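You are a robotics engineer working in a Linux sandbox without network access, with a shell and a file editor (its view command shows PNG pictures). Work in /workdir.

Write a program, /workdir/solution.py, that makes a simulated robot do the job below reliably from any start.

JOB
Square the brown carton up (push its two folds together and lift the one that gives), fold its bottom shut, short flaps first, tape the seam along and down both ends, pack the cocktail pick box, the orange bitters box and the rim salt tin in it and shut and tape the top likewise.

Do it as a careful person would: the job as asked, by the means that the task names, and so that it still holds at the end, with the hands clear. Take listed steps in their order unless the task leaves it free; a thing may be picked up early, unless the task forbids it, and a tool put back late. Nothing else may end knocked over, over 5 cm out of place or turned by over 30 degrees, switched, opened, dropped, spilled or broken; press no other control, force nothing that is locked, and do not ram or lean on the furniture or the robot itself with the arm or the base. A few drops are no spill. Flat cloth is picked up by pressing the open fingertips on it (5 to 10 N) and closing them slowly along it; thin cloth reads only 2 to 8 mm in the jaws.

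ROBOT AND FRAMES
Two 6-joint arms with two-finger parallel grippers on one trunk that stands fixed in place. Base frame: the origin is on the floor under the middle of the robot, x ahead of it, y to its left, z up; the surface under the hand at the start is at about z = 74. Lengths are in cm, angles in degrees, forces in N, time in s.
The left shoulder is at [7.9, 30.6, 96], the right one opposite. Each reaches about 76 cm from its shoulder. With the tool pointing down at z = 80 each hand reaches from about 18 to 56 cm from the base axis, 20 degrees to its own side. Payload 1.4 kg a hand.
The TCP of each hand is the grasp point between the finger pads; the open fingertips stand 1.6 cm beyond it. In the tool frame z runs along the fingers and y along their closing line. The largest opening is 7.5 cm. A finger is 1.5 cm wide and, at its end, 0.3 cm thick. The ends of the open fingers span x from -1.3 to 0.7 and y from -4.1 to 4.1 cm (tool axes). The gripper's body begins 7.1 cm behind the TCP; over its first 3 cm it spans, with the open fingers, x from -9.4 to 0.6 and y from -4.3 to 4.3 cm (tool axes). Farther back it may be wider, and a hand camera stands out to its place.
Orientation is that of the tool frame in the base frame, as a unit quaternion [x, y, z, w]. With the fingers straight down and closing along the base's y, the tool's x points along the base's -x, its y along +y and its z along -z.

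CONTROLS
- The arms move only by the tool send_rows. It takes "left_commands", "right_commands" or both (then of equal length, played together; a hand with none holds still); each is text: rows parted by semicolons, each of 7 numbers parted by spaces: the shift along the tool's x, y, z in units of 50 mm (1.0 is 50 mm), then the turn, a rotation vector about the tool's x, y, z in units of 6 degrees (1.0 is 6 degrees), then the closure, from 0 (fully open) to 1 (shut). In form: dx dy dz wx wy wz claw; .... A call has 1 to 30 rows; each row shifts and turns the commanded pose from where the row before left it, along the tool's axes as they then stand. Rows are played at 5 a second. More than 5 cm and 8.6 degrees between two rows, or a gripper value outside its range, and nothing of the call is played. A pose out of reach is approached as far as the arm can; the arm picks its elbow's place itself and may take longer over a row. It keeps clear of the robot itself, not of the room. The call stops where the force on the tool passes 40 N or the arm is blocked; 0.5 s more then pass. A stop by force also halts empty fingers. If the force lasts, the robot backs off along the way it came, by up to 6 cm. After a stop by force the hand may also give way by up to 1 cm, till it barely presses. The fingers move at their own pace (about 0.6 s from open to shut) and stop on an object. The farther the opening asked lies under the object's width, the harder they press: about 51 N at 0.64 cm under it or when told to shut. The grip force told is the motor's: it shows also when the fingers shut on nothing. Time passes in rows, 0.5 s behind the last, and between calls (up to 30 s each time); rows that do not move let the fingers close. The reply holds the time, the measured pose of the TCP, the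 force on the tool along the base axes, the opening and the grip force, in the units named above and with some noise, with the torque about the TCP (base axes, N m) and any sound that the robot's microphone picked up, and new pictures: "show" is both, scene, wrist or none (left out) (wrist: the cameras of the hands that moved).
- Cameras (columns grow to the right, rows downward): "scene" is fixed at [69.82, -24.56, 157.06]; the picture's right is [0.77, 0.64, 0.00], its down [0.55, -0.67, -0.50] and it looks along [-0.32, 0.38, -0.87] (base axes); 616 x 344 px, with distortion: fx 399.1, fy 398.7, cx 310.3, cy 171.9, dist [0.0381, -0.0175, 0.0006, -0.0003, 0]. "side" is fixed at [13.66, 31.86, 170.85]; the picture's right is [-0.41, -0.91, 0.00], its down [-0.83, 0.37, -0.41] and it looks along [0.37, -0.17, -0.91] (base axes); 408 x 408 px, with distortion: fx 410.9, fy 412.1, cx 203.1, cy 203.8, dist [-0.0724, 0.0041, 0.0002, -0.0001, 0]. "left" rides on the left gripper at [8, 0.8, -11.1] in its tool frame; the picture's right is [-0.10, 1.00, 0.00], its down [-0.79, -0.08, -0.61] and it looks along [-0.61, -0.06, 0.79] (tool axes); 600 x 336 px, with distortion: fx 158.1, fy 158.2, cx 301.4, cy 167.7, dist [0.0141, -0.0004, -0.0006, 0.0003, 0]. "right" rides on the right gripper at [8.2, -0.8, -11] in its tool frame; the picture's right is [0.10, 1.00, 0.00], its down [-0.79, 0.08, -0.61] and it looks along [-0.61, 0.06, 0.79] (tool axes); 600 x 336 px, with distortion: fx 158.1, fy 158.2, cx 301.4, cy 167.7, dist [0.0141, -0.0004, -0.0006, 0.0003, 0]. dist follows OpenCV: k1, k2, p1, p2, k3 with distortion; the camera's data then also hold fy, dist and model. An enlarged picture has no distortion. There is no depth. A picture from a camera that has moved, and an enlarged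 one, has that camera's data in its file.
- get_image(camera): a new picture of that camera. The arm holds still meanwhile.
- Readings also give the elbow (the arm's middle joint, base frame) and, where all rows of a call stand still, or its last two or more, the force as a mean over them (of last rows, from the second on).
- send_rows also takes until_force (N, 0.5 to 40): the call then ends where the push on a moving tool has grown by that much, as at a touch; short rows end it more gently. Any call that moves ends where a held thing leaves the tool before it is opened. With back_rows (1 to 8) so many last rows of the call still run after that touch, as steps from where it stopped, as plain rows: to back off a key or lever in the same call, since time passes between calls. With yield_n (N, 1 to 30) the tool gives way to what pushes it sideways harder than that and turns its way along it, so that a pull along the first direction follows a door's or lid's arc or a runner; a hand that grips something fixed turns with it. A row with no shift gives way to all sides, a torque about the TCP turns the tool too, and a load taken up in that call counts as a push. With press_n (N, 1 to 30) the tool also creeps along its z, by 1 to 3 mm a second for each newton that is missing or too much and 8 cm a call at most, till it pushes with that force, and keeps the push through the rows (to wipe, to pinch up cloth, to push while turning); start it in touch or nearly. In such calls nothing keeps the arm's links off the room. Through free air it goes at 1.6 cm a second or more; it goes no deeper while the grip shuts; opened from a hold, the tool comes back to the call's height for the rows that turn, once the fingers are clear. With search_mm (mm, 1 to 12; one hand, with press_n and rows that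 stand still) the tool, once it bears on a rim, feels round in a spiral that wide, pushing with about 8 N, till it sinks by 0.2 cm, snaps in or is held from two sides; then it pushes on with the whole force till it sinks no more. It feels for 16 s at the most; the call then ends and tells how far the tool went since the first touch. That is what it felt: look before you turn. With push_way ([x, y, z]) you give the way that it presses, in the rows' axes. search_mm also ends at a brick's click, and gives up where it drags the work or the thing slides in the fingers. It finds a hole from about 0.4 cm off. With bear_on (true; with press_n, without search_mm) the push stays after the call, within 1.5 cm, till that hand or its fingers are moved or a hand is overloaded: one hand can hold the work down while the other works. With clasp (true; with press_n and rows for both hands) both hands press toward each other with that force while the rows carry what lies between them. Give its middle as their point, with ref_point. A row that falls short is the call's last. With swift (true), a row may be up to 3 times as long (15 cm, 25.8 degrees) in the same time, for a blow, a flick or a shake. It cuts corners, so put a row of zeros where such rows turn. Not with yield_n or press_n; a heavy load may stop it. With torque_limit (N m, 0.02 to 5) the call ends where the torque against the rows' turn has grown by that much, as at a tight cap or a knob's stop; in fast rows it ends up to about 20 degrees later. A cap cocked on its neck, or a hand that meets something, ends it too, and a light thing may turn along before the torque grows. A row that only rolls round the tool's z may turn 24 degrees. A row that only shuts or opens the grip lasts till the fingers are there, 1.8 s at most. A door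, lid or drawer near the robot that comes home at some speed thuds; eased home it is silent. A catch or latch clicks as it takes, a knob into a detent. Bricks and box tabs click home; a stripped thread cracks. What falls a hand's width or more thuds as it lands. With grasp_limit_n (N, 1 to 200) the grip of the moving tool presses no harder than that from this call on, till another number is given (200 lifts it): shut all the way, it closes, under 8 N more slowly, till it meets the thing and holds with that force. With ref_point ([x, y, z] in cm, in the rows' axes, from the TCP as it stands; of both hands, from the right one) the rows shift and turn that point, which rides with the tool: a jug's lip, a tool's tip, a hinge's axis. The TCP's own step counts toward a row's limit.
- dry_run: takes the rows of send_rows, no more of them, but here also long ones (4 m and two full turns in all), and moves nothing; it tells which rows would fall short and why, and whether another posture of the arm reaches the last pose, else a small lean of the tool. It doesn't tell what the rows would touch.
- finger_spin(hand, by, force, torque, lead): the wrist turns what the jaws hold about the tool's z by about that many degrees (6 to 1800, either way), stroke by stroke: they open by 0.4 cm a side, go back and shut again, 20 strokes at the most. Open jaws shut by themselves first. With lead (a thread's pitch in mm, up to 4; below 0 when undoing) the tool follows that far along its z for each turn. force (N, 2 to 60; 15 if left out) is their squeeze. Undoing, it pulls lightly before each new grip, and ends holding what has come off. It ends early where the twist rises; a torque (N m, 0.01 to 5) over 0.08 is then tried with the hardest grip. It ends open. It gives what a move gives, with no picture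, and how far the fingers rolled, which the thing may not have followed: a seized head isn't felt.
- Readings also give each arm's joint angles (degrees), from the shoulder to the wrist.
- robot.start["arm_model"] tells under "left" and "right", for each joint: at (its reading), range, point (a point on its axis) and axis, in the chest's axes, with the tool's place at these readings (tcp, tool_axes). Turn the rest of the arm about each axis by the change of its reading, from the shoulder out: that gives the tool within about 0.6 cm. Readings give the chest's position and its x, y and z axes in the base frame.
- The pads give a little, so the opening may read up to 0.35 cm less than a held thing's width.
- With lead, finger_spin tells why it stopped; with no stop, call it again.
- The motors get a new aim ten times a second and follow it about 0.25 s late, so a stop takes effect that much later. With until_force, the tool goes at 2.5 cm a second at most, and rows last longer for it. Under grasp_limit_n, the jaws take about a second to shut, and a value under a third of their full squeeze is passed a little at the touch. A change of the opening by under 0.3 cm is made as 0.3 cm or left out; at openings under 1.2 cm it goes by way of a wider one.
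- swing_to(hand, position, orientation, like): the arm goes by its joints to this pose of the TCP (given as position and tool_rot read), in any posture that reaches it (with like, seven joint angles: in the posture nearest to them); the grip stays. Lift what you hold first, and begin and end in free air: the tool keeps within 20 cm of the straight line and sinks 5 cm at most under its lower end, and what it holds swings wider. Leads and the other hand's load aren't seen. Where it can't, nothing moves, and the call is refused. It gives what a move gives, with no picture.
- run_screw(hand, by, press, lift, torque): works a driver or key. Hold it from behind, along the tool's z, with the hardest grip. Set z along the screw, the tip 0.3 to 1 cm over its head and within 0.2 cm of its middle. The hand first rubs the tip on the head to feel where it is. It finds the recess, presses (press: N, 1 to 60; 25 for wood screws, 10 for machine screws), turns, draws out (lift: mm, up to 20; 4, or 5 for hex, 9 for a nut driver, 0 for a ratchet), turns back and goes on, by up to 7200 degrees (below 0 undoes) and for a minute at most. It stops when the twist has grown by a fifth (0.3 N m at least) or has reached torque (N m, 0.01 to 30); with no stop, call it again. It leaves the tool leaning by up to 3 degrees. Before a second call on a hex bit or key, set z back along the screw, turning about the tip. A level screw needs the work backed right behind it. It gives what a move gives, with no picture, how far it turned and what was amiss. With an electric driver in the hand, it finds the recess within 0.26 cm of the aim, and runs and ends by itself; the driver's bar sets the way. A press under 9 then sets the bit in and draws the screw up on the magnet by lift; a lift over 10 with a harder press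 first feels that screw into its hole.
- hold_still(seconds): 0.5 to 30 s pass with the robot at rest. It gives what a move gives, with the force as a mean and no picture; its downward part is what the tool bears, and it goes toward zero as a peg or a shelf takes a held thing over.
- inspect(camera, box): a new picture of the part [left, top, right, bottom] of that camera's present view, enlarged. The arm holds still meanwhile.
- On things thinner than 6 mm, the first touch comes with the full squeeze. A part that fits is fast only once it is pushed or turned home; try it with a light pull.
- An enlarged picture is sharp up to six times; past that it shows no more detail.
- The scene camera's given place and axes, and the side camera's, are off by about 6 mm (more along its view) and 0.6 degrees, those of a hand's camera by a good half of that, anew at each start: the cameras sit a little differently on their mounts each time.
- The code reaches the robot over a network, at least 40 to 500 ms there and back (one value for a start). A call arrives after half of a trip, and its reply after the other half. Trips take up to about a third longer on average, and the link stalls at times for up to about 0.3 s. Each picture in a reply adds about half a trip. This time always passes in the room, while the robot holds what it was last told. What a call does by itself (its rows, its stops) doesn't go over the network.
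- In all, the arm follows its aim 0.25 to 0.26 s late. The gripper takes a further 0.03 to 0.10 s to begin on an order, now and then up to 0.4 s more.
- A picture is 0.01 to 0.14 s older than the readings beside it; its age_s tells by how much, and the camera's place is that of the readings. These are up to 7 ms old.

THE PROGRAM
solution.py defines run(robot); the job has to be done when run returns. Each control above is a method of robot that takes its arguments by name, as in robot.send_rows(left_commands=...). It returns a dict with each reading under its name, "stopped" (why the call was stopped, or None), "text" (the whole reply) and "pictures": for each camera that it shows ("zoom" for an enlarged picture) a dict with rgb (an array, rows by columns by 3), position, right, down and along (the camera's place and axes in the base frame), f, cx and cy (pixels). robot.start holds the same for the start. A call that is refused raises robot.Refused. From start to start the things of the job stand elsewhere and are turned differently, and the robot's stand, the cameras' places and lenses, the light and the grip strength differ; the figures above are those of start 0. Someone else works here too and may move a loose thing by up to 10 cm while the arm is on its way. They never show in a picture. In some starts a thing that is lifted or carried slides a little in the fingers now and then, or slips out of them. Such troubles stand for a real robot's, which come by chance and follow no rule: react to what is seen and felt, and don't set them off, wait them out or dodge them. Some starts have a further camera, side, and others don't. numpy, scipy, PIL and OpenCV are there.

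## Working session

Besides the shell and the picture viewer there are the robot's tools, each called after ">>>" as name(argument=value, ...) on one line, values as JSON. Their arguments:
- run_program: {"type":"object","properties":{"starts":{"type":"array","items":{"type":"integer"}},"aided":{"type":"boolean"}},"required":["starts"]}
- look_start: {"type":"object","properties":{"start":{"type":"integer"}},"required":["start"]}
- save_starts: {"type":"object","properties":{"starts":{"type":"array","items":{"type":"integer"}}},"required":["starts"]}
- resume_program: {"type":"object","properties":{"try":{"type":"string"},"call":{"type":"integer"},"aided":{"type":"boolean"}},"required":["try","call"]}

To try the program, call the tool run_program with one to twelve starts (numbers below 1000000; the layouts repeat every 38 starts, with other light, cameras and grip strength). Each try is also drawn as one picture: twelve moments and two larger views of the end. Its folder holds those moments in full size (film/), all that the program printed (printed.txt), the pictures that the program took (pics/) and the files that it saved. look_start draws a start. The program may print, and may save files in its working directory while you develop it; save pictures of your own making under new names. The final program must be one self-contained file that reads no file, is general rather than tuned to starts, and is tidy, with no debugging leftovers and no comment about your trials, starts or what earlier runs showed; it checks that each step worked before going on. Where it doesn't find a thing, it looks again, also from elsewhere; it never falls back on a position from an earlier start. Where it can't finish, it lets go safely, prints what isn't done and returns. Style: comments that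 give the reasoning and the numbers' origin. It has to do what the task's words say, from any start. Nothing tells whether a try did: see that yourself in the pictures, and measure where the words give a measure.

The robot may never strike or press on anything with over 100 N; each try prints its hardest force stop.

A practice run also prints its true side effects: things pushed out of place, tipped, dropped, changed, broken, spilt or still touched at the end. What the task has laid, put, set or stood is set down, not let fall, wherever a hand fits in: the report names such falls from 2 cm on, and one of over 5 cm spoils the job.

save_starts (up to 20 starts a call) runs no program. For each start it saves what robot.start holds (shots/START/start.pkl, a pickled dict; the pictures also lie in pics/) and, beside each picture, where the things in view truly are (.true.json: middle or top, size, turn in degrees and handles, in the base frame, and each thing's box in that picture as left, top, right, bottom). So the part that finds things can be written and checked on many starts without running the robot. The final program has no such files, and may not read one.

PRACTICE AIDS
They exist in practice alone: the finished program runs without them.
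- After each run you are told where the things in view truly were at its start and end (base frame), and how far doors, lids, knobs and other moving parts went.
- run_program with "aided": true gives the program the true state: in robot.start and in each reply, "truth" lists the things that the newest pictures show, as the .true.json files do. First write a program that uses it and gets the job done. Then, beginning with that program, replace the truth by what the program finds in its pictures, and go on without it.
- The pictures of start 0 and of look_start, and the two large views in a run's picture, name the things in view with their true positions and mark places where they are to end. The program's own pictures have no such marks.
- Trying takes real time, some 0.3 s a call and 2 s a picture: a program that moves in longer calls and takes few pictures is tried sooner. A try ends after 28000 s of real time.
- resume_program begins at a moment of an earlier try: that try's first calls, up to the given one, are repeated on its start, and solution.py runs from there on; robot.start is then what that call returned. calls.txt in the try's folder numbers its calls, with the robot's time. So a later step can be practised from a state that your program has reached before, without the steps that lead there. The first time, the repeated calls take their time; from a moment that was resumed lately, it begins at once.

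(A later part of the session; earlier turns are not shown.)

```bash
cd /workdir && wc -l src/*.py && ls dev | head -150
```

```text
   130 src/a_geometry.py
   124 src/b_arms.py
   158 src/c_things.py
   224 src/d_seeing.py
    76 src/e_paths.py
   127 src/f_rig.py
   249 src/g_bench.py
   226 src/h_survey.py
   262 src/i_carton.py
   173 src/j_square.py
   160 src/k_fold.py
   173 src/l_handle.py
   143 src/m_tape.py
    90 src/n_pack.py
    42 src/z_job.py
  2357 total
B
C
F
G
L
R
S
V
W
X
Y
a.py
b.py
b0.pkl
b1.pkl
b10.pkl
b11.pkl
b12.pkl
b13.pkl
b14.pkl
b15.pkl
b16.pkl
b17.pkl
b18.pkl
b19.pkl
b2.pkl
b20.pkl
b21.pkl
b22.pkl
b23.pkl
b24.pkl
b26.pkl
b27.pkl
b28.pkl
b29.pkl
b3.pkl
b30.pkl
b31.pkl
b32.pkl
b33.pkl
b34.pkl
b35.pkl
b36.pkl
b37.pkl
b4.pkl
b5.pkl
b6.pkl
b7.pkl
b8.pkl
b9.pkl
build.py
cal0.py
cal1.py
cal2.py
cal3.py
cal4.py
chk.py
col.py
common.py
e1.py
e10.py
e11.py
e12.py
e13.py
e14.py
e14h.txt
e15.py
e16.py
e2.py
e3.py
e4.py
e5.py
e6.py
e7.py
e8.py
e9.py
e_.py
e_tmp.py
ed.py
f0.txt
full.py
hook.py
keep.py
kin.py
lay.py
lib.py
ov.py
pics.py
rob.py
s1.py
s2.py
src_059
src_066
src_072
src_078
src_old
t0.py
t1.py
t10.py
t11.py
t12.py
t13.py
t14.py
t15.py
t16.py
t17.py
t18.py
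t19.py
t2.py
t20.py
t21.py
t22.py
t23.py
t3.py
t30.py
t31.py
t32.py
t33.py
t34.py
t35.py
t36.py
t37.py
t38.py
t39.py
t4.py
t5.py
t6.py
t7.py
t8.py
t9.py
w1.py
w10.py
w11.py
w12.py
w13.py
w14.py
w2.py
w3.py
w4.py
w5.py
w6.py
w7.py
w8.py
w9.py
x1.py
y1.py
y2.py
z1.py
z2.py
z3.py
```

```bash
cd /workdir && cat src/l_handle.py src/n_pack.py src/z_job.py
```

```text
# ---------------------------------------------------------------- taking up and setting down

GUN_WEIGHT, GUN_MIDDLE = 3.6, vec(2.5, -.5, 0)
LIFT = 5.


def locate(bench, name, hand=None):
    """Find a loose thing anew; if it does not show from here, look for it with that hand's camera."""
    views = pictures(bench)
    for _ in range(3):
        t, model, others = bench.poses[name], bench.models[name], bench.solids(name)
        x, share, count = fit(lambda x: moved(slid(t, x), model), (2, 2, 10), views, others)
        results = [(share * (count > 15), slid(t, x))]
        if first(results[0]) < .5:
            results += [find(model, views, vec(*place(t)[:2], TABLE + base + RESTS[name]), 16, TURNS[name], others)[::-1]
                        for base in (BOARD, 0)]
        share, t = max(results, key=first)
        note('locate', name, share, len(results), terr(name, t))
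        if share > .35:
            bench.poses[name] = t
            return
        views += tour(bench, hand or min(HANDS, key=lambda hand: norm(MOUNT[hand] - place(t))), place(bench.poses[name]), 3)
    raise Trouble(f"the {name} is lost from sight")


def grasping(name, tools, liking=0., grasps=None):
    """Come down on a thing with open jaws. Played backward, it is letting go."""
    above = shift(0, 0, LIFT) @ tools
    return Stroke(table_of([above, shift(0, 0, LIFT / 2) @ tools, tools]), 3 * [MODELS[name]], min(WIDTHS[name] + 2.6, WIDE),
                  touching=10, liking=liking, grasps=np.arange(len(tools)) if grasps is None else grasps)


@functools.cache
def grasp_tools(name):
    """The ways to hold a thing, as the tool's poses in its frame, and how they are liked."""
    along, heights = {TAPE_GUN: ((-6.5, -8, -10), [-1.6]), PICKS: (np.arange(-3, 3.1, .75), [-.3]),
                      BITTERS: (range(-3, 4), (-.4, .7)), SALT: ([-.2], (-.4, .6))}[name]
    x, z, yaw, pitch = choices(along, heights, (0, 180)[:1 + (name == TAPE_GUN)], (-50, -40, -30, -20, -10, *range(0, 33, 4)))
    return (tips_at(x, HANDLE_Y * (name == TAPE_GUN), z, rz(yaw) @ ry(pitch) @ DOWN),
            -np.abs(pitch) / 300 - np.abs(x) / 40 - (z - z.min()) / 12)


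@functools.cache
def any_grasp(name):
    tools, liking = grasp_tools(name)
    grasps, alike = choices(range(len(tools)), range(0, 360, {TAPE_GUN: 360, SALT: 20}.get(name, 180)))
    grasps = grasps.astype(int)
    return grasping(name, rz(alike) @ tools[grasps], liking[grasps], grasps)


def matching(takes, leaves):
    """The merit of the best plans for taking and for leaving a thing that hold it alike, and those plans."""
    best = {plan.grasp: plan for plan in leaves[::-1]}
    pairs = [(plan, best[plan.grasp]) for plan in takes if plan.grasp in best]
    return max([(min(a.merit, b.merit), (a, b)) for a, b in pairs], key=liked, default=(-1, ()))


def reach_for(bench, name, planner):
    """Bring a hand over the thing, and see that it has stayed put meanwhile. Returns the planner's plans."""
    for _ in range(4):
        t = bench.poses[name]
        merit, plans = planner(t)
        if not plans:
            raise Trouble(f"the hands cannot get at the {name}")
        note('take', name, merit, plans[0].hand)
        bench.ready(plans[0])
        locate(bench, name, plans[0].hand)
        change = bench.poses[name] @ inv(t)
        if norm(at(change @ t, BALLS[name][:, :3]) - at(t, BALLS[name][:, :3])).max() < 1.2:
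            plans[0].frames = change @ plans[0].frames
            bench.ready(plans[0])
            return plans
    raise Trouble(f"the {name} does not stay put")


def take(bench, name, plan):
    rig, hand, t = bench.rig, plan.hand, bench.poses[name]
    bench.play([plan])
    bench.grip({hand: 0}, grasp_limit_n=200 if name == TAPE_GUN else 15)  # the goods' boxes are thin
    held = inv(plan.frames[-1] @ plan.tools[-1]) @ t
    bench.held[hand] = name, held, plan
    if not holds(bench, hand):
        del bench.held[hand]
        bench.grip({hand: WIDE})
        bench.play([plan], STEPS[::-1])
        raise Trouble(f"the fingers have missed the {name}")
    bench.homes.setdefault(name, bench.poses.pop(name))
    bench.cargo[hand] = cargo_of(name, held)
    rig.borne[hand] = [(at(held, GUN_MIDDLE), GUN_WEIGHT * EZ) if name == TAPE_GUN else (place(held), EZ)]
    rig.move({hand: bench.postures(plan)[::-1]}, 5)


def cargo_of(name, held):
    return np.column_stack([at(held, BALLS[name][:, :3]), BALLS[name][:, 3]])


def holds(bench, hand):
    return abs(bench.rig.opening(hand) - WIDTHS[bench.held[hand][0]] + .1) < .5


def let_go(bench, hand, width):
    del bench.held[hand]
    bench.cargo[hand], bench.rig.borne[hand] = NOTHING, []
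    bench.rig.move({hand: [bench.rig.aim[hand]]}, 4)
    bench.grip({hand: width})


def set_down(bench, plan):
    hand, name = plan.hand, bench.held[plan.hand][0]
    bench.clear_way(plan)
    bench.go(hand, bench.postures(plan)[0], 15)
    bench.rig.move({hand: bench.postures(plan)}, 4)
    let_go(bench, hand, plan.stroke.widths[-1])
    bench.poses[name] = plan.frames[-1]
    bench.play([plan], STEPS[::-1], 8)


def empty_hands(bench):
    """Put what is still held back where it was taken from, and find what has fallen."""
    for hand, (name, held, plan) in list(bench.held.items()):
        if holds(bench, hand):
            set_down(bench, plan)
        else:
            t = bench.rig.tool(hand) @ held
            let_go(bench, hand, WIDE)
            bench.poses[name] = shift(t[0, 3], t[1, 3], TABLE + RESTS[name]) @ rz(heading(t))
            bench.draw_back()
            locate(bench, name)


def fetching(bench, name, hand, start):
    """The planner for taking the thing from the start to some goal."""
    def plans(t):
        return bench.plans(hand, any_grasp(name), t, [name], 200)

    takes = plans(start)
    return lambda goal: matching(takes, takes and plans(goal))


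def transfer(bench, name, goal):
    plans = reach_for(bench, name, lambda t: max([fetching(bench, name, hand, t)(goal) for hand in HANDS], key=liked))
    take(bench, name, plans[0])
    set_down(bench, plans[1])
    locate(bench, name)


def resting_places(bench, name):
    """Poses in which the thing lies free, wholly on a board or wholly on the table; the nearest first."""
    t, balls = bench.poses[name], BALLS[name]
    x, y, turn, base = choices(range(-30, 31, 2), range(-30, 31, 2), range(-180, 180, 15) if name != SALT else [0], (0, BOARD))
    poses = shift(t[0, 3] + x, t[1, 3] + y, TABLE + base + RESTS[name]) @ rz(heading(t) + turn)
    order = np.argsort(np.hypot(x, y) + np.abs(turn) / 15)
    poses, base = poses[order], base[order]
    points, foot = at(poses, balls[:, :3]), balls[:, 3] > RESTS[name] - .1
    off_boards = gaps(points[:, foot] * (1, 1, 0) + TABLE * EZ, bench.solids(*set(bench.poses) - {GUN_BOARD, GIFT_BOARD}))
    steady = np.where(base > 0, off_boards.max(1) < .1, (off_boards - balls[foot, 3]).min(1) > 1.5)
    steady &= gaps(points[:, foot], bench.off_table).min(1) > 4
    room = gaps(points, bench.solids(name, GUN_BOARD, GIFT_BOARD) + bench.walls + TRUNK) - balls[:, 3]
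    return poses[steady & (room.min(1) > 3)]


def within_reach(bench, name, judge):
    """If the judge does not like where the thing lies, lay it where it does."""
    t = bench.poses[name]
    if (merit := judge(t)) < .3:
        fetchers = [fetching(bench, name, hand, t) for hand in HANDS]
        goal, better = best_of(resting_places(bench, name)[:3000],
                               [judge, lambda goal: max(fetch(goal)[0] for fetch in fetchers)], .7)
        note('fetch', name, merit, better, goal is not None and (place(goal) - place(t), heading(goal) - heading(t)))
        if goal is not None and better > merit + .1:
            transfer(bench, name, goal)


# ---------------------------------------------------------------- packing
# The whole hand goes into the carton. It fits only lengthwise, and leaning toward the middle line.
# The two tall goods keep out of the sweep of the short flap at -y, so that this can be creased deep.

FLOOR = -HINGE[1] + THICK / 2
RIM = HINGE[0] + FLAP
BERTHS = {PICKS: (-3.2, -3.5), BITTERS: (2.1, 2), SALT: (-3.4, 6.1)}  # or mirrored across the middle line


def berth(name, side):
    x, y = BERTHS[name]
    return shift(side * x, y, FLOOR + RESTS[name]) @ rz(90)


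def packing(bench, name, side):
    """Lower the thing on the middle line, then swing it out to its berth.

    Above the rim the hand may be tilted, since the arm cannot hold it upright so high. The thing
    is let go a little above the floor, which keeps the hand's camera off the rim.
    """
    tools, goal = grasp_tools(name)[0], berth(name, side)
    ways, yaws = ([180], (11, 17, 23)) if name == SALT else ((0, 180), [0])
    grasps, way, yaw, lean, drop, entry = choices(np.flatnonzero(tools[:, 0, 2] < 0), ways, yaws, vec(-6, 0, 6) + {PICKS: 21, BITTERS: 8, SALT: 11}[name], (1, 1.5), range(0, 360, 60))
    grasps, steps, outward = grasps.astype(int), [], np.sign(goal[0, 3])
    for lift in np.linspace(RIM - FLOOR + 2.5, 0, 12):
        out, high = np.interp(lift, (2.5, 9), (1, 0)), np.interp(lift, (11, 19), (0, 1))
        steps.append(shift(goal[0, 3] * out, goal[1, 3] * (1 - high / 2), goal[2, 3] + lift + drop)
                     @ rz(entry) @ rx(18 * high) @ rz(-entry) @ ry(-outward * out * lean)
                     @ rz(90 + way - outward * out * yaw) @ tools[grasps])
    scene = bench.models[CARTON] + [part for other in GOODS[:GOODS.index(name)] for part in moved(berth(other, side), MODELS[other])]
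    return Stroke(table_of(steps), len(steps) * [scene], WIDTHS[name] + .8, touching=0, liking=-drop / 4, grasps=grasps, slack=.3)


def packing_planner(bench):
    """The planner for the goods that are still out. In place of plans, it tells how the berths are best laid out."""
    layouts = [(0, bench.side)] if bench.packed else list(itertools.product((0, 180), (1, -1)))
    names = [name for name in GOODS if name not in bench.packed]
    strokes = {side: [packing(bench, name, side) for name in names] for _, side in layouts[:2]}
    # A hand that is far from the goods needs them passed over.
    weights = {hand: .7 if norm(place(bench.poses[GIFT_BOARD]) - MOUNT[hand]) > 66 else 1 for hand in HANDS}

    def plan(frame):
        def judge(index, layout):
            hand, (turn, side) = layout
            return weights[hand] * best_plan(bench, strokes[side][index], frame @ rz(turn), [hand])[0]

        layout, merit = best_of(itertools.product(HANDS, layouts), [functools.partial(judge, i) for i in range(len(names))])
        return (merit, layout[1]) if layout else (-1, layouts[0])
    return plan


def lower_in(bench, name):
    turn, bench.side = position(bench, packing_planner)(bench.poses[CARTON])[1]
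    turn_frame(bench, turn)
    stroke = packing(bench, name, bench.side)
    packs = {hand: bench.plans(hand, stroke, bench.poses[CARTON], most=999) for hand in HANDS}

    def planner(t):
        return max([matching(bench.plans(hand, any_grasp(name), t, [name], 999), packs[hand]) for hand in HANDS], key=liked)

    within_reach(bench, name, lambda t: planner(t)[0])
    taking, plan = reach_for(bench, name, planner)
    take(bench, name, taking)
    bench.clear_way(plan)
    bench.go(plan.hand, bench.postures(plan)[0], 15)
    look(bench)
    plan.frames = np.broadcast_to(bench.poses[CARTON], plan.tools.shape)
    bench.rig.move({plan.hand: bench.postures(plan)}, 6)
    if not holds(bench, plan.hand):
        raise Trouble(f"the {name} has slipped")
    let_go(bench, plan.hand, plan.stroke.widths[-1])
    bench.poses[name] = t = bench.poses[CARTON] @ berth(name, bench.side)
    bench.play([plan], STEPS[::-1], 7)
    _, share, count = fit(lambda x: moved(slid(t, x), MODELS[name]), (2, 2, 10), look(bench), bench.solids(name))
    note('packed', name, share, count, terr(name, t))
    if count > 30 and share < .2:  # mostly, the walls hide much of it
        locate(bench, name)


def put_in(bench, name):
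    def inside():
        return (np.abs(place(inv(bench.poses[CARTON]) @ bench.poses[name])) < (7.5, 10.5, 9)).all()

    if not inside():
        lower_in(bench, name)
    if not inside():
        raise Trouble(f"the {name} is not in the carton")
    bench.packed[name] = bench.poses.pop(name)


# ---------------------------------------------------------------- the job

JOB = [("find the things", survey),
       ("square the carton up", square_up),
       ("fold its bottom shut", fold_shut),
       ("tape the bottom", tape_seam),
       ("turn it over", turn_over),
       *[(f"pack the {name}", functools.partial(put_in, name=name)) for name in GOODS],
       ("fold its top shut", fold_shut),
       ("tape the top", tape_seam),
       ("put the tape gun back", put_gun_back)]


def persist(bench, step):
    """Do a step, taking stock after each mishap. Returns the last mishap if it cannot be done."""
    mishap = None
    for _ in range(4):
        try:
            if mishap and step is not survey:
                empty_hands(bench)
                bench.draw_back()
                look(bench)
            step(bench)
            return None
        except (Trouble, bench.rig.robot.Refused) as reason:
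            note('MISHAP', repr(reason), where())
            mishap = reason
    return mishap


def run(robot):
    bench = Bench(Rig(robot))
    for done, (_, step) in enumerate(JOB):
        if mishap := persist(bench, step):
            with contextlib.suppress(Trouble, robot.Refused):
                empty_hands(bench)
            print(f"Stopped: {mishap}. Not done: " + "; ".join(what for what, _ in JOB[done:]))
            break
    if CARTON in bench.poses:
        bench.draw_back()
```

```bash
cd /workdir && cat src/a_geometry.py src/b_arms.py src/c_things.py
```

```text
import contextlib
import copy
import functools
import itertools
import re

import cv2
import numpy as np
from scipy.spatial.transform import Rotation

# ---------------------------------------------------------------- geometry
# Poses are 4 x 4 matrices (or stacks of them), in cm and degrees.

EX, EY, EZ = np.eye(3)
TABLE = 74.0
LEFT, RIGHT = HANDS = ("left", "right")
OTHER = {LEFT: RIGHT, RIGHT: LEFT}


def first(items):
    return items[0]


def vec(*a):
    return np.array(a, float)


def norm(v):
    return np.sqrt(dot(v, v))


def unit(v):
    return np.asarray(v) / (norm(v)[..., None] + 1e-12)


def dot(a, b):
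    return np.einsum("...i,...i", a, b)


def sin(d):
    return np.sin(np.radians(d))


def cos(d):
    return np.cos(np.radians(d))


def angle(y, x):
    return np.degrees(np.arctan2(y, x))


def wrap(d):
    return (d + 180) % 360 - 180


def pose(p=(0, 0, 0), r=np.eye(3)):
    t = np.zeros(np.broadcast_shapes(np.shape(p)[:-1], np.shape(r)[:-2]) + (4, 4))
    t[..., :3, :3], t[..., :3, 3], t[..., 3, 3] = r, p, 1
    return t


def shift(x, y, z):
    return pose(np.stack(np.broadcast_arrays(x, y, z), -1))


def spin(axis, degrees):
    i, j = (axis + 1) % 3, (axis + 2) % 3
    t = np.zeros(np.shape(degrees) + (4, 4))
    t[..., axis, axis] = t[..., 3, 3] = 1
    t[..., i, i] = t[..., j, j] = cos(degrees)
    t[..., j, i] = sin(degrees)
    t[..., i, j] = -t[..., j, i]
    return t


def rx(degrees):
    return spin(0, degrees)


def ry(degrees):
    return spin(1, degrees)


def rz(degrees):
    return spin(2, degrees)


def turned(vector):
    return pose(r=Rotation.from_rotvec(vector, degrees=True).as_matrix())


def nudge(x):
    """The pose for a shift and a rotation vector."""
    return pose(x[:3], cv2.Rodrigues(np.radians(x[3:6]))[0])


def inv(t):
    r = np.swapaxes(t[..., :3, :3], -1, -2)
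    return pose(-(r @ t[..., :3, 3:])[..., 0], r)


def at(t, p):
    """Point(s) p of frame(s) t."""
    p = np.asarray(p, float)
    if p.ndim == 1:
        return t[..., :3, :3] @ p + t[..., :3, 3]
    return p @ np.swapaxes(t[..., :3, :3], -1, -2) + t[..., None, :3, 3]


def place(t):
    return t[..., :3, 3]


def heading(t, axis=0):
    return angle(t[..., 1, axis], t[..., 0, axis])


def rotvec(t):
    return Rotation.from_matrix(t[..., :3, :3]).as_rotvec(degrees=True)


def between(a, b, count):
    """count evenly spaced poses after a, the last of them b."""
    s = np.linspace(0, 1, count + 1)[1:, None]
    return pose(s * (place(b) - place(a))) @ a @ turned(s * rotvec(inv(a) @ b))


def choices(*ranges):
    """Every combination of the ranges' values, as one array per range."""
    return [g.ravel() for g in np.meshgrid(*[np.array(r, float) for r in ranges], indexing="ij")]


# ---------------------------------------------------------------- the arms
# Link lengths and ranges are those of robot.start["arm_model"]. The joints are: azimuth,
# shoulder, elbow, wrist pitch, wrist swing and roll. A posture q holds their true angles.

MOUNT = {LEFT: vec(6, 30, 96), RIGHT: vec(6, -30, 96)}
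LOW = vec(-148, -88, 25, -88, -88, -118)
HIGH = vec(148, 118, 175, 88, 88, 118)
LINKS = [(shift(0, 0, 0), 2, 1), (shift(2, 0, 0), 1, 1), (shift(0, 0, 26.4), 1, 1),
         (shift(-6, 0, 24.5), 1, 1), (shift(0, 0, 7.4), 0, -1), (shift(0, 0, 0), 2, 1)]
TOOL = shift(4.4, 0, 16.63)
TIP, WIDE = vec(0, 0, 1.6), 7.5
WEIGHTS = [(1, (0, 0, 13), 12.7), (2, (-6, 0, 12), 9.8), (3, (-3, 0, 5), 7.8), (5, (0, 0, 6), 8.8)]
SOFTNESS = np.degrees(1 / vec(260, 260, 260, 12, 12, 10))  # degrees that a motor gives per N m

# What the motors' readings leave out, as usual value and spread: the joints' zeros, their
# flex per N m, the arm's seat on the trunk and the camera's on the hand.
FAULTS, FAULT_SPREADS = np.array(
    [(0, 1), (0, 1), (0, 1), (0, 3), (0, 2), (0, 5)]
    + [(.03, .001), (.035, .03), (.02, .03), (.45, .25), (.9, .3), (.5, .001)]
    + [(0, .6), (0, .4), (-.35, .3), (0, .5), (-1.2, .5), (0, .001)]
    + [(0, .3)] * 3 + [(0, .35)] * 3).T


class Arm:
    """The kinematics of one arm with its faults; without them, as the robot believes it to be."""

    def __init__(self, hand, faults=0 * FAULTS):
        self.hand, self.faults = hand, faults
        self.zeros, self.flex, seat, camera = np.split(faults, (6, 12, 18))
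        self.base, self.camera_seat = pose(MOUNT[hand]) @ nudge(seat), nudge(camera)

    def links(self, q):
        """The frames of the six links and the tool."""
        t, frames = self.base, []
        for i, (step, axis, sign) in enumerate(LINKS):
            t = t @ step @ spin(axis, sign * q[..., i])
            frames.append(t)
        return frames + [t @ TOOL]

    def tool(self, q):
        return self.links(q)[-1]

    def joints(self, t):
        """Closed-form inverse of tool. Beyond reach, the elbow leaves its range."""
        t = inv(self.base) @ t
        x, z, wrist = t[..., :3, 0], t[..., :3, 2], at(t, -place(TOOL))
        azimuth = angle(wrist[..., 1], wrist[..., 0])
        out = np.stack([cos(azimuth), sin(azimuth), 0 * azimuth], -1)
        pitch = wrap(angle(dot(z, out), z[..., 2]) - 130) + 130
        swing = np.degrees(np.arcsin(np.clip(dot(z, np.cross(EZ, out)), -1, 1)))
        unrolled = cos(pitch)[..., None] * out - sin(pitch)[..., None] * EZ
        roll = angle(dot(np.cross(unrolled, x), z), dot(unrolled, x))
        r, h = dot(wrist, out) - 2 - 7.4 * sin(pitch), wrist[..., 2] - 7.4 * cos(pitch)
        upper, fore = 26.4, np.hypot(6, 24.5)
        c = (r * r + h * h - upper ** 2 - fore ** 2) / (2 * upper * fore)
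        bend = np.degrees(np.arccos(np.clip(c, -1, 1)))
        shoulder = angle(r, h) - angle(fore * sin(bend), upper + fore * cos(bend))
        elbow = bend + angle(6, 24.5)
        return np.stack([azimuth, shoulder, elbow - 200 * np.maximum(c - 1, 0),
                         pitch - shoulder - elbow, swing, roll], -1)

    def leeway(self, q):
        """Degrees to the nearest end of a joint's range."""
        return np.minimum(q - self.zeros - LOW, HIGH + self.zeros - q).min(-1)

    def torques(self, q, loads):
        """The joints' torques for exerting these (link, point on it, force) loads."""
        frames, torque = self.links(q), 0 * q
        axes = np.stack([sign * f[..., :3, axis] for f, (_, axis, sign) in zip(frames, LINKS)], -2)
        pivots = np.stack([place(f) for f in frames[:6]], -2)
        for link, point, force in loads:
            lever = at(frames[link], point)[..., None, :] - pivots
            torque = torque + dot(axes, np.cross(lever, force[..., None, :])) / 100 * (np.arange(6) <= link)
        return torque

    def misreading(self, q):
        """True angles less read ones, for an empty hand."""
        weights = [(link, point, weight * EZ) for link, point, weight in WEIGHTS]
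        return self.zeros - self.flex * self.torques(q, weights)


def beads(a, b, count):
    return list(np.linspace(a, b, count))


# The arm as balls (x, y, z, radius) in the frames of its links, measured from pictures.
ARM_BALLS = [np.array(balls) for balls in (
    [(0, 0, -7, 3.8), (1, 0, -1, 4.8)],
    beads((0, 0, 6, 3.4), (0, 0, 21, 3.4), 5) + [(0, 0, 26.4, 4.8)],
    [(-4.5, 0, 3, 4.6)] + beads((-6, 0, 8, 3.3), (-6, 0, 20, 3.3), 4) + [(-6, 0, 24.5, 4.5)],
    [(-3.5, 0, 3.5, 3.6), (-6.8, 0, 7.4, 3.7)])]
# In the tool's frame: the wrist, the gripper's body with its camera, and one finger from its
# tip to its heel, with y counted from its inner face.
WRIST = [(-4.4, 0, -16.6, 3.6), (-4.4, 0, -12.6, 3.6)]
PALM = ([(x, y, -8.4, 1.9) for x in (-7.8, -4.4, -1) for y in (-2.9, 0, 2.9)]
        + beads((1.5, 0, -11.5, 1), (5.5, 0, -11.5, 1), 3) + [(8.6, 0, -11.8, 1.5)])
FINGER = np.array([(0, .15, 1.2, .45), (-.3, .3, .2, .6), (-.3, .5, -1.2, .85), (-1.7, .5, -1, .8),
                   (-.5, .9, -3, 1.1), (-3.4, 1, -2.6, 1.2), (-.9, 1.4, -5.3, 1.5),
                   (-4.4, 1.4, -4.6, 1.6), (-6.4, 1.2, -3.9, 1.3), (-8.4, 1.2, -4.5, 1.3)])
PARTS = ARM_BALLS + [WRIST, PALM, FINGER, FINGER * (1, -1, 1, 1)]
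PART_OF = np.repeat(range(len(PARTS)), [len(part) for part in PARTS])
RADII, HAND = np.concatenate(PARTS)[:, 3], np.concatenate(PARTS[4:])
NOTHING = np.zeros((0, 4))


def hand_balls(width):
    side = (1. * (PART_OF == 6) - (PART_OF == 7))[PART_OF >= 4]
    return HAND[:, :3] + np.multiply.outer(width, side)[..., None] / 2 * EY


class Body:
    """An arm with its jaws at some width and, as balls in the tool's frame, what it carries."""

    def __init__(self, arm, width=0., cargo=NOTHING):
        self.arm, self.hand, self.cargo = arm, hand_balls(width), cargo[:, :3]
        self.radii = np.concatenate([RADII, cargo[:, 3]])
        self.part = np.concatenate([PART_OF, np.full(len(cargo), 8)])

    def balls(self, q):
        frames = self.arm.links(q)
        return np.concatenate([at(frame, balls[:, :3]) for frame, balls in zip(frames, ARM_BALLS)]
                              + [at(frames[6], self.hand), at(frames[6], self.cargo)], -2)


# ---------------------------------------------------------------- the things
# A model is a list of (shape, pose). Colours are chromaticities as View computes them.

CARD, TAPE, RED = (.11, .13), (.23, .21), (.48, .02)
ORANGE, BLUE, GREEN, PAINT = (.3, .21), (-.07, -.17), (-.18, .09), (-.03, -.11)


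class Shape:
    """A box, or with round_=True an upright cylinder, given by its half sizes."""

    def __init__(self, half, colour=None, round_=False):
        self.half, self.colour, self.round = vec(*half), colour, round_
        if colour is None:
            return
        if round_:
            a = np.arange(0, 360, 15)
            ring = np.stack([cos(a), sin(a), 0 * a], 1) * self.half
        else:
            ring = np.array([(1, 1, 0), (-1, 1, 0), (-1, -1, 0), (1, -1, 0)]) * self.half
        ahead, up = np.roll(ring, -1, 0), EZ * self.half
        sides = unit(np.cross(ahead - ring, EZ))
        samples = []
        for i, (a, b, side) in enumerate(zip(ring, ahead, sides)):
            for start, end, face in ((a + up, b + up, EZ), (a - up, b - up, -EZ),
                                     (a - up, a + up, sides[i - 1])):
                count = round(norm(end - start) / .75)
                samples += [(start + (end - start) * (k + .5) / count, unit(end - start), side, face)
                            for k in range(count)]
        # Points along the edges, the edge's direction there, and the normals of its two faces.
        self.points, self.ways, self.face_a, self.face_b = np.array(samples).transpose(1, 0, 2)

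    def distance(self, p):
        """How far outside it the points are, which are given as three rows."""
        d = np.abs(p) - np.float32(self.half[:, None])
        if self.round:
            d = np.stack([np.sqrt(p[0] ** 2 + p[1] ** 2) - float(self.half[0]), d[2]])
        return np.sqrt((np.maximum(d, 0) ** 2).sum(0)) + np.minimum(d.max(0), 0)

    def hit(self, eye, rays):
        """How far along each ray it is entered (inf if missed)."""
        with np.errstate(divide="ignore", invalid="ignore"):
            a, b = (-self.half - eye) / rays, (self.half - eye) / rays
            enter, leave = np.minimum(a, b), np.maximum(a, b)
            if self.round:
                square = dot(rays[:, :2], rays[:, :2])
                middle = -(rays[:, :2] @ eye[:2]) / square
                chord = np.sqrt(middle ** 2 - (eye[:2] @ eye[:2] - self.half[0] ** 2) / square)
                enter[:, 0], leave[:, 0] = middle - chord, middle + chord
            enter, leave = enter.max(1), leave.min(1)
            return np.where((enter < leave) & (enter > 0), enter, np.inf)


def moved(t, model):
    return [(shape, t @ local) for shape, local in model]


def gaps(points, model):
    """How far each point is from the model. Beyond 11 cm that does not matter."""
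    rows = np.ascontiguousarray(points.reshape(-1, 3).T, np.float32)
    nearest = np.full(rows.shape[1], 99, np.float32)
    for begun in range(0, len(nearest), 8000):
        some, part = rows[:, begun:begun + 8000], nearest[begun:begun + 8000]
        middle, half = (some.max(1) + some.min(1)) / 2, np.ptp(some, 1) / 2
        for shape, t in model:
            t = np.float32(t)
            if (np.abs((middle - place(t)) @ t[:3, :3]) - half @ np.abs(t[:3, :3]) - shape.half).max() < 11:
                np.minimum(part, shape.distance(t[:3, :3].T @ (some - t[:3, 3:])), out=part)
    return nearest.reshape(points.shape[:-1])


# The carton: 21 x 15 inside, card 0.35 thick. Its frame lies in its middle when it is square,
# x across, y along its length and z toward the end that is being shut. The four walls are
# numbered counter-clockwise from the one at -x, so that the even ones are the long ones.
THICK, FLAP = .35, 7.66
HINGE = (5.05, 4.66, 5.05, 4.66)
WALLS = [Shape((THICK / 2, w, h), CARD) for w, h in zip((10.5, 7.5) * 2, HINGE)]
FLAPS = [Shape((THICK / 2, w, FLAP / 2), CARD) for w in (10.25, 7.2) * 2]
OPEN, SHUT = (0, 0, 0, 0), (90, 90, 90, 90)


def ahead_of_middle(opening):
    """How far wall 0 is shifted along the carton when that is not square."""
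    return 7.5 * cos(opening) * EY


def corners(opening):
    """The inner corners, when the fold between walls 0 and 3 has opened by that angle."""
    a, b, across = vec(-7.5, 10.5, 0), vec(-7.5, -10.5, 0), 15 * vec(sin(opening), -cos(opening), 0)
    return np.array([a, b, b + across, a + across]) + ahead_of_middle(opening)


def wall_frame(i, opening=90):
    """In the middle of wall i, with x pointing into the carton."""
    ends = corners(opening)
    along = ends[(i + 1) % 4] - ends[i]
    return pose(ends[i] + along / 2) @ rz(angle(along[0], -along[1])) @ shift(-THICK / 2, 0, 0)


def flap_frame(i, fold, opening=90):
    """In the middle of upper flap i's hinge, with z toward its free edge."""
    return wall_frame(i, opening) @ shift(0, 0, HINGE[i]) @ ry(fold)


def carton_model(opening=90, upper=OPEN, lower=OPEN):
    """Four walls, four upper flaps, four lower flaps."""
    walls = [wall_frame(i, opening) for i in range(4)]
    model = list(zip(WALLS, walls))
    for sign, folds in ((1, upper), (-1, lower)):
        model += [(FLAPS[i], walls[i] @ pose(sign * HINGE[i] * EZ) @ ry(sign * folds[i]) @ pose(sign * FLAP / 2 * EZ))
                  for i in range(4)]
    return model


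LYING = shift(0, 0, 7.5 + THICK) @ ry(-90)  # from the table under wall 0 to the carton's frame

# The tape gun as it lies on its side: x toward its nose, y toward the side of its blade.
ROLLER, ROLLER_RADIUS, HANDLE_Y = vec(14.05, -5.2, 0), 1.2, -1.7
GUN = [(Shape((6, 1.05, 1.4), RED), shift(-9.3, HANDLE_Y, 0)),
       (Shape((3.7, 3.7, .05), RED, True), shift(3.3, .75, 2.45)),
       (Shape((5.5, 5.5, 2.6), round_=True), shift(3.3, .75, -.25)),
       (Shape((ROLLER_RADIUS, ROLLER_RADIUS, 2.7), round_=True), pose(ROLLER)),
       (Shape((4, 1.9, 2.7)), shift(9.7, -2.1, 0) @ rz(-35))]
CARTON, TAPE_GUN, GUN_BOARD, GIFT_BOARD, LEAFLET = "carton", "tape gun", "tape gun board", "gift board", "leaflet"
PICKS, BITTERS, SALT = GOODS = ("cocktail pick box", "orange bitters box", "rim salt tin")
BOARD = .9
MODELS = {
    TAPE_GUN: GUN,
    GUN_BOARD: [(Shape((17, 8, BOARD / 2), CARD), pose())],
    GIFT_BOARD: [(Shape((8, 14, BOARD / 2), CARD), pose())],
    LEAFLET: [(Shape((.5, 22, 14.1)), shift(9.65 + 4.4 * side, 0, 13.2) @ ry(-20 * side)) for side in (-1, 1)],
    PICKS: [(Shape((6, 2.25, 1.1), BLUE), pose())],
    BITTERS: [(Shape((5.5, 2, 2), ORANGE), pose())],
    SALT: [(Shape((2.7, 2.7, 1.85), round_=True), pose()), (Shape((2.72, 2.72, 1.35), GREEN, True), shift(0, 0, -.55)),
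           (Shape((2.35, 2.35, .05), GREEN, True), shift(0, 0, 1.85))],
}
BALLS = {
    TAPE_GUN: np.array([(3.3 + 3 * cos(a), .75 + 3 * sin(a), -.2, 2.9) for a in range(0, 360, 45)]
                       + beads((-14, HANDLE_Y, 0, 1.7), (-4, HANDLE_Y, 0, 1.7), 4) + [(9.5, -2, 0, 2.7), (13, -4.3, 0, 2.5)]),
    PICKS: np.array([(x, y, 0, 1.3) for x in np.linspace(-4.8, 4.8, 5) for y in (-1.1, 1.1)]),
    BITTERS: np.array(beads((-3.6, 0, 0, 2.2), (3.6, 0, 0, 2.2), 4)),
    SALT: np.array([(cos(a), sin(a), 0, 2) for a in range(0, 360, 90)]),
}
WIDTHS = {TAPE_GUN: 2.2, PICKS: 4.5, BITTERS: 4, SALT: 5.5}
RESTS = {TAPE_GUN: 2.9, PICKS: 1.1, BITTERS: 2, SALT: 1.9}  # height of a thing's middle over its base
TURNS = {TAPE_GUN: range(0, 360, 10), PICKS: range(0, 180, 12), BITTERS: range(0, 180, 12), SALT: [0]}
# The beam that carries the arms and the mast on it.
TRUNK = [(Shape((12, 43, 3)), shift(4, 0, 82.4)), (Shape((6, 6, 45), round_=True), shift(-4.5, 0, 130))]
SHOULDER = {hand: [(Shape((5.3, 5.3, 9), round_=True), pose(MOUNT[hand] - EZ))] for hand in HANDS}
TABLE_TOP = [(Shape((150, 150, 10)), shift(0, 0, TABLE - 10))]
CEILING = [(Shape((150, 150, 10)), shift(0, 0, 150))]  # lamps hang above 140 cm
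FLAT = moved(LYING, carton_model(2))


def beyond(direction, distance):
    """All that lies farther than the distance in that direction, as a part of a model."""
    return Shape((50, 200, 100)), rz(direction) @ shift(distance + 50, 0, 100)
```

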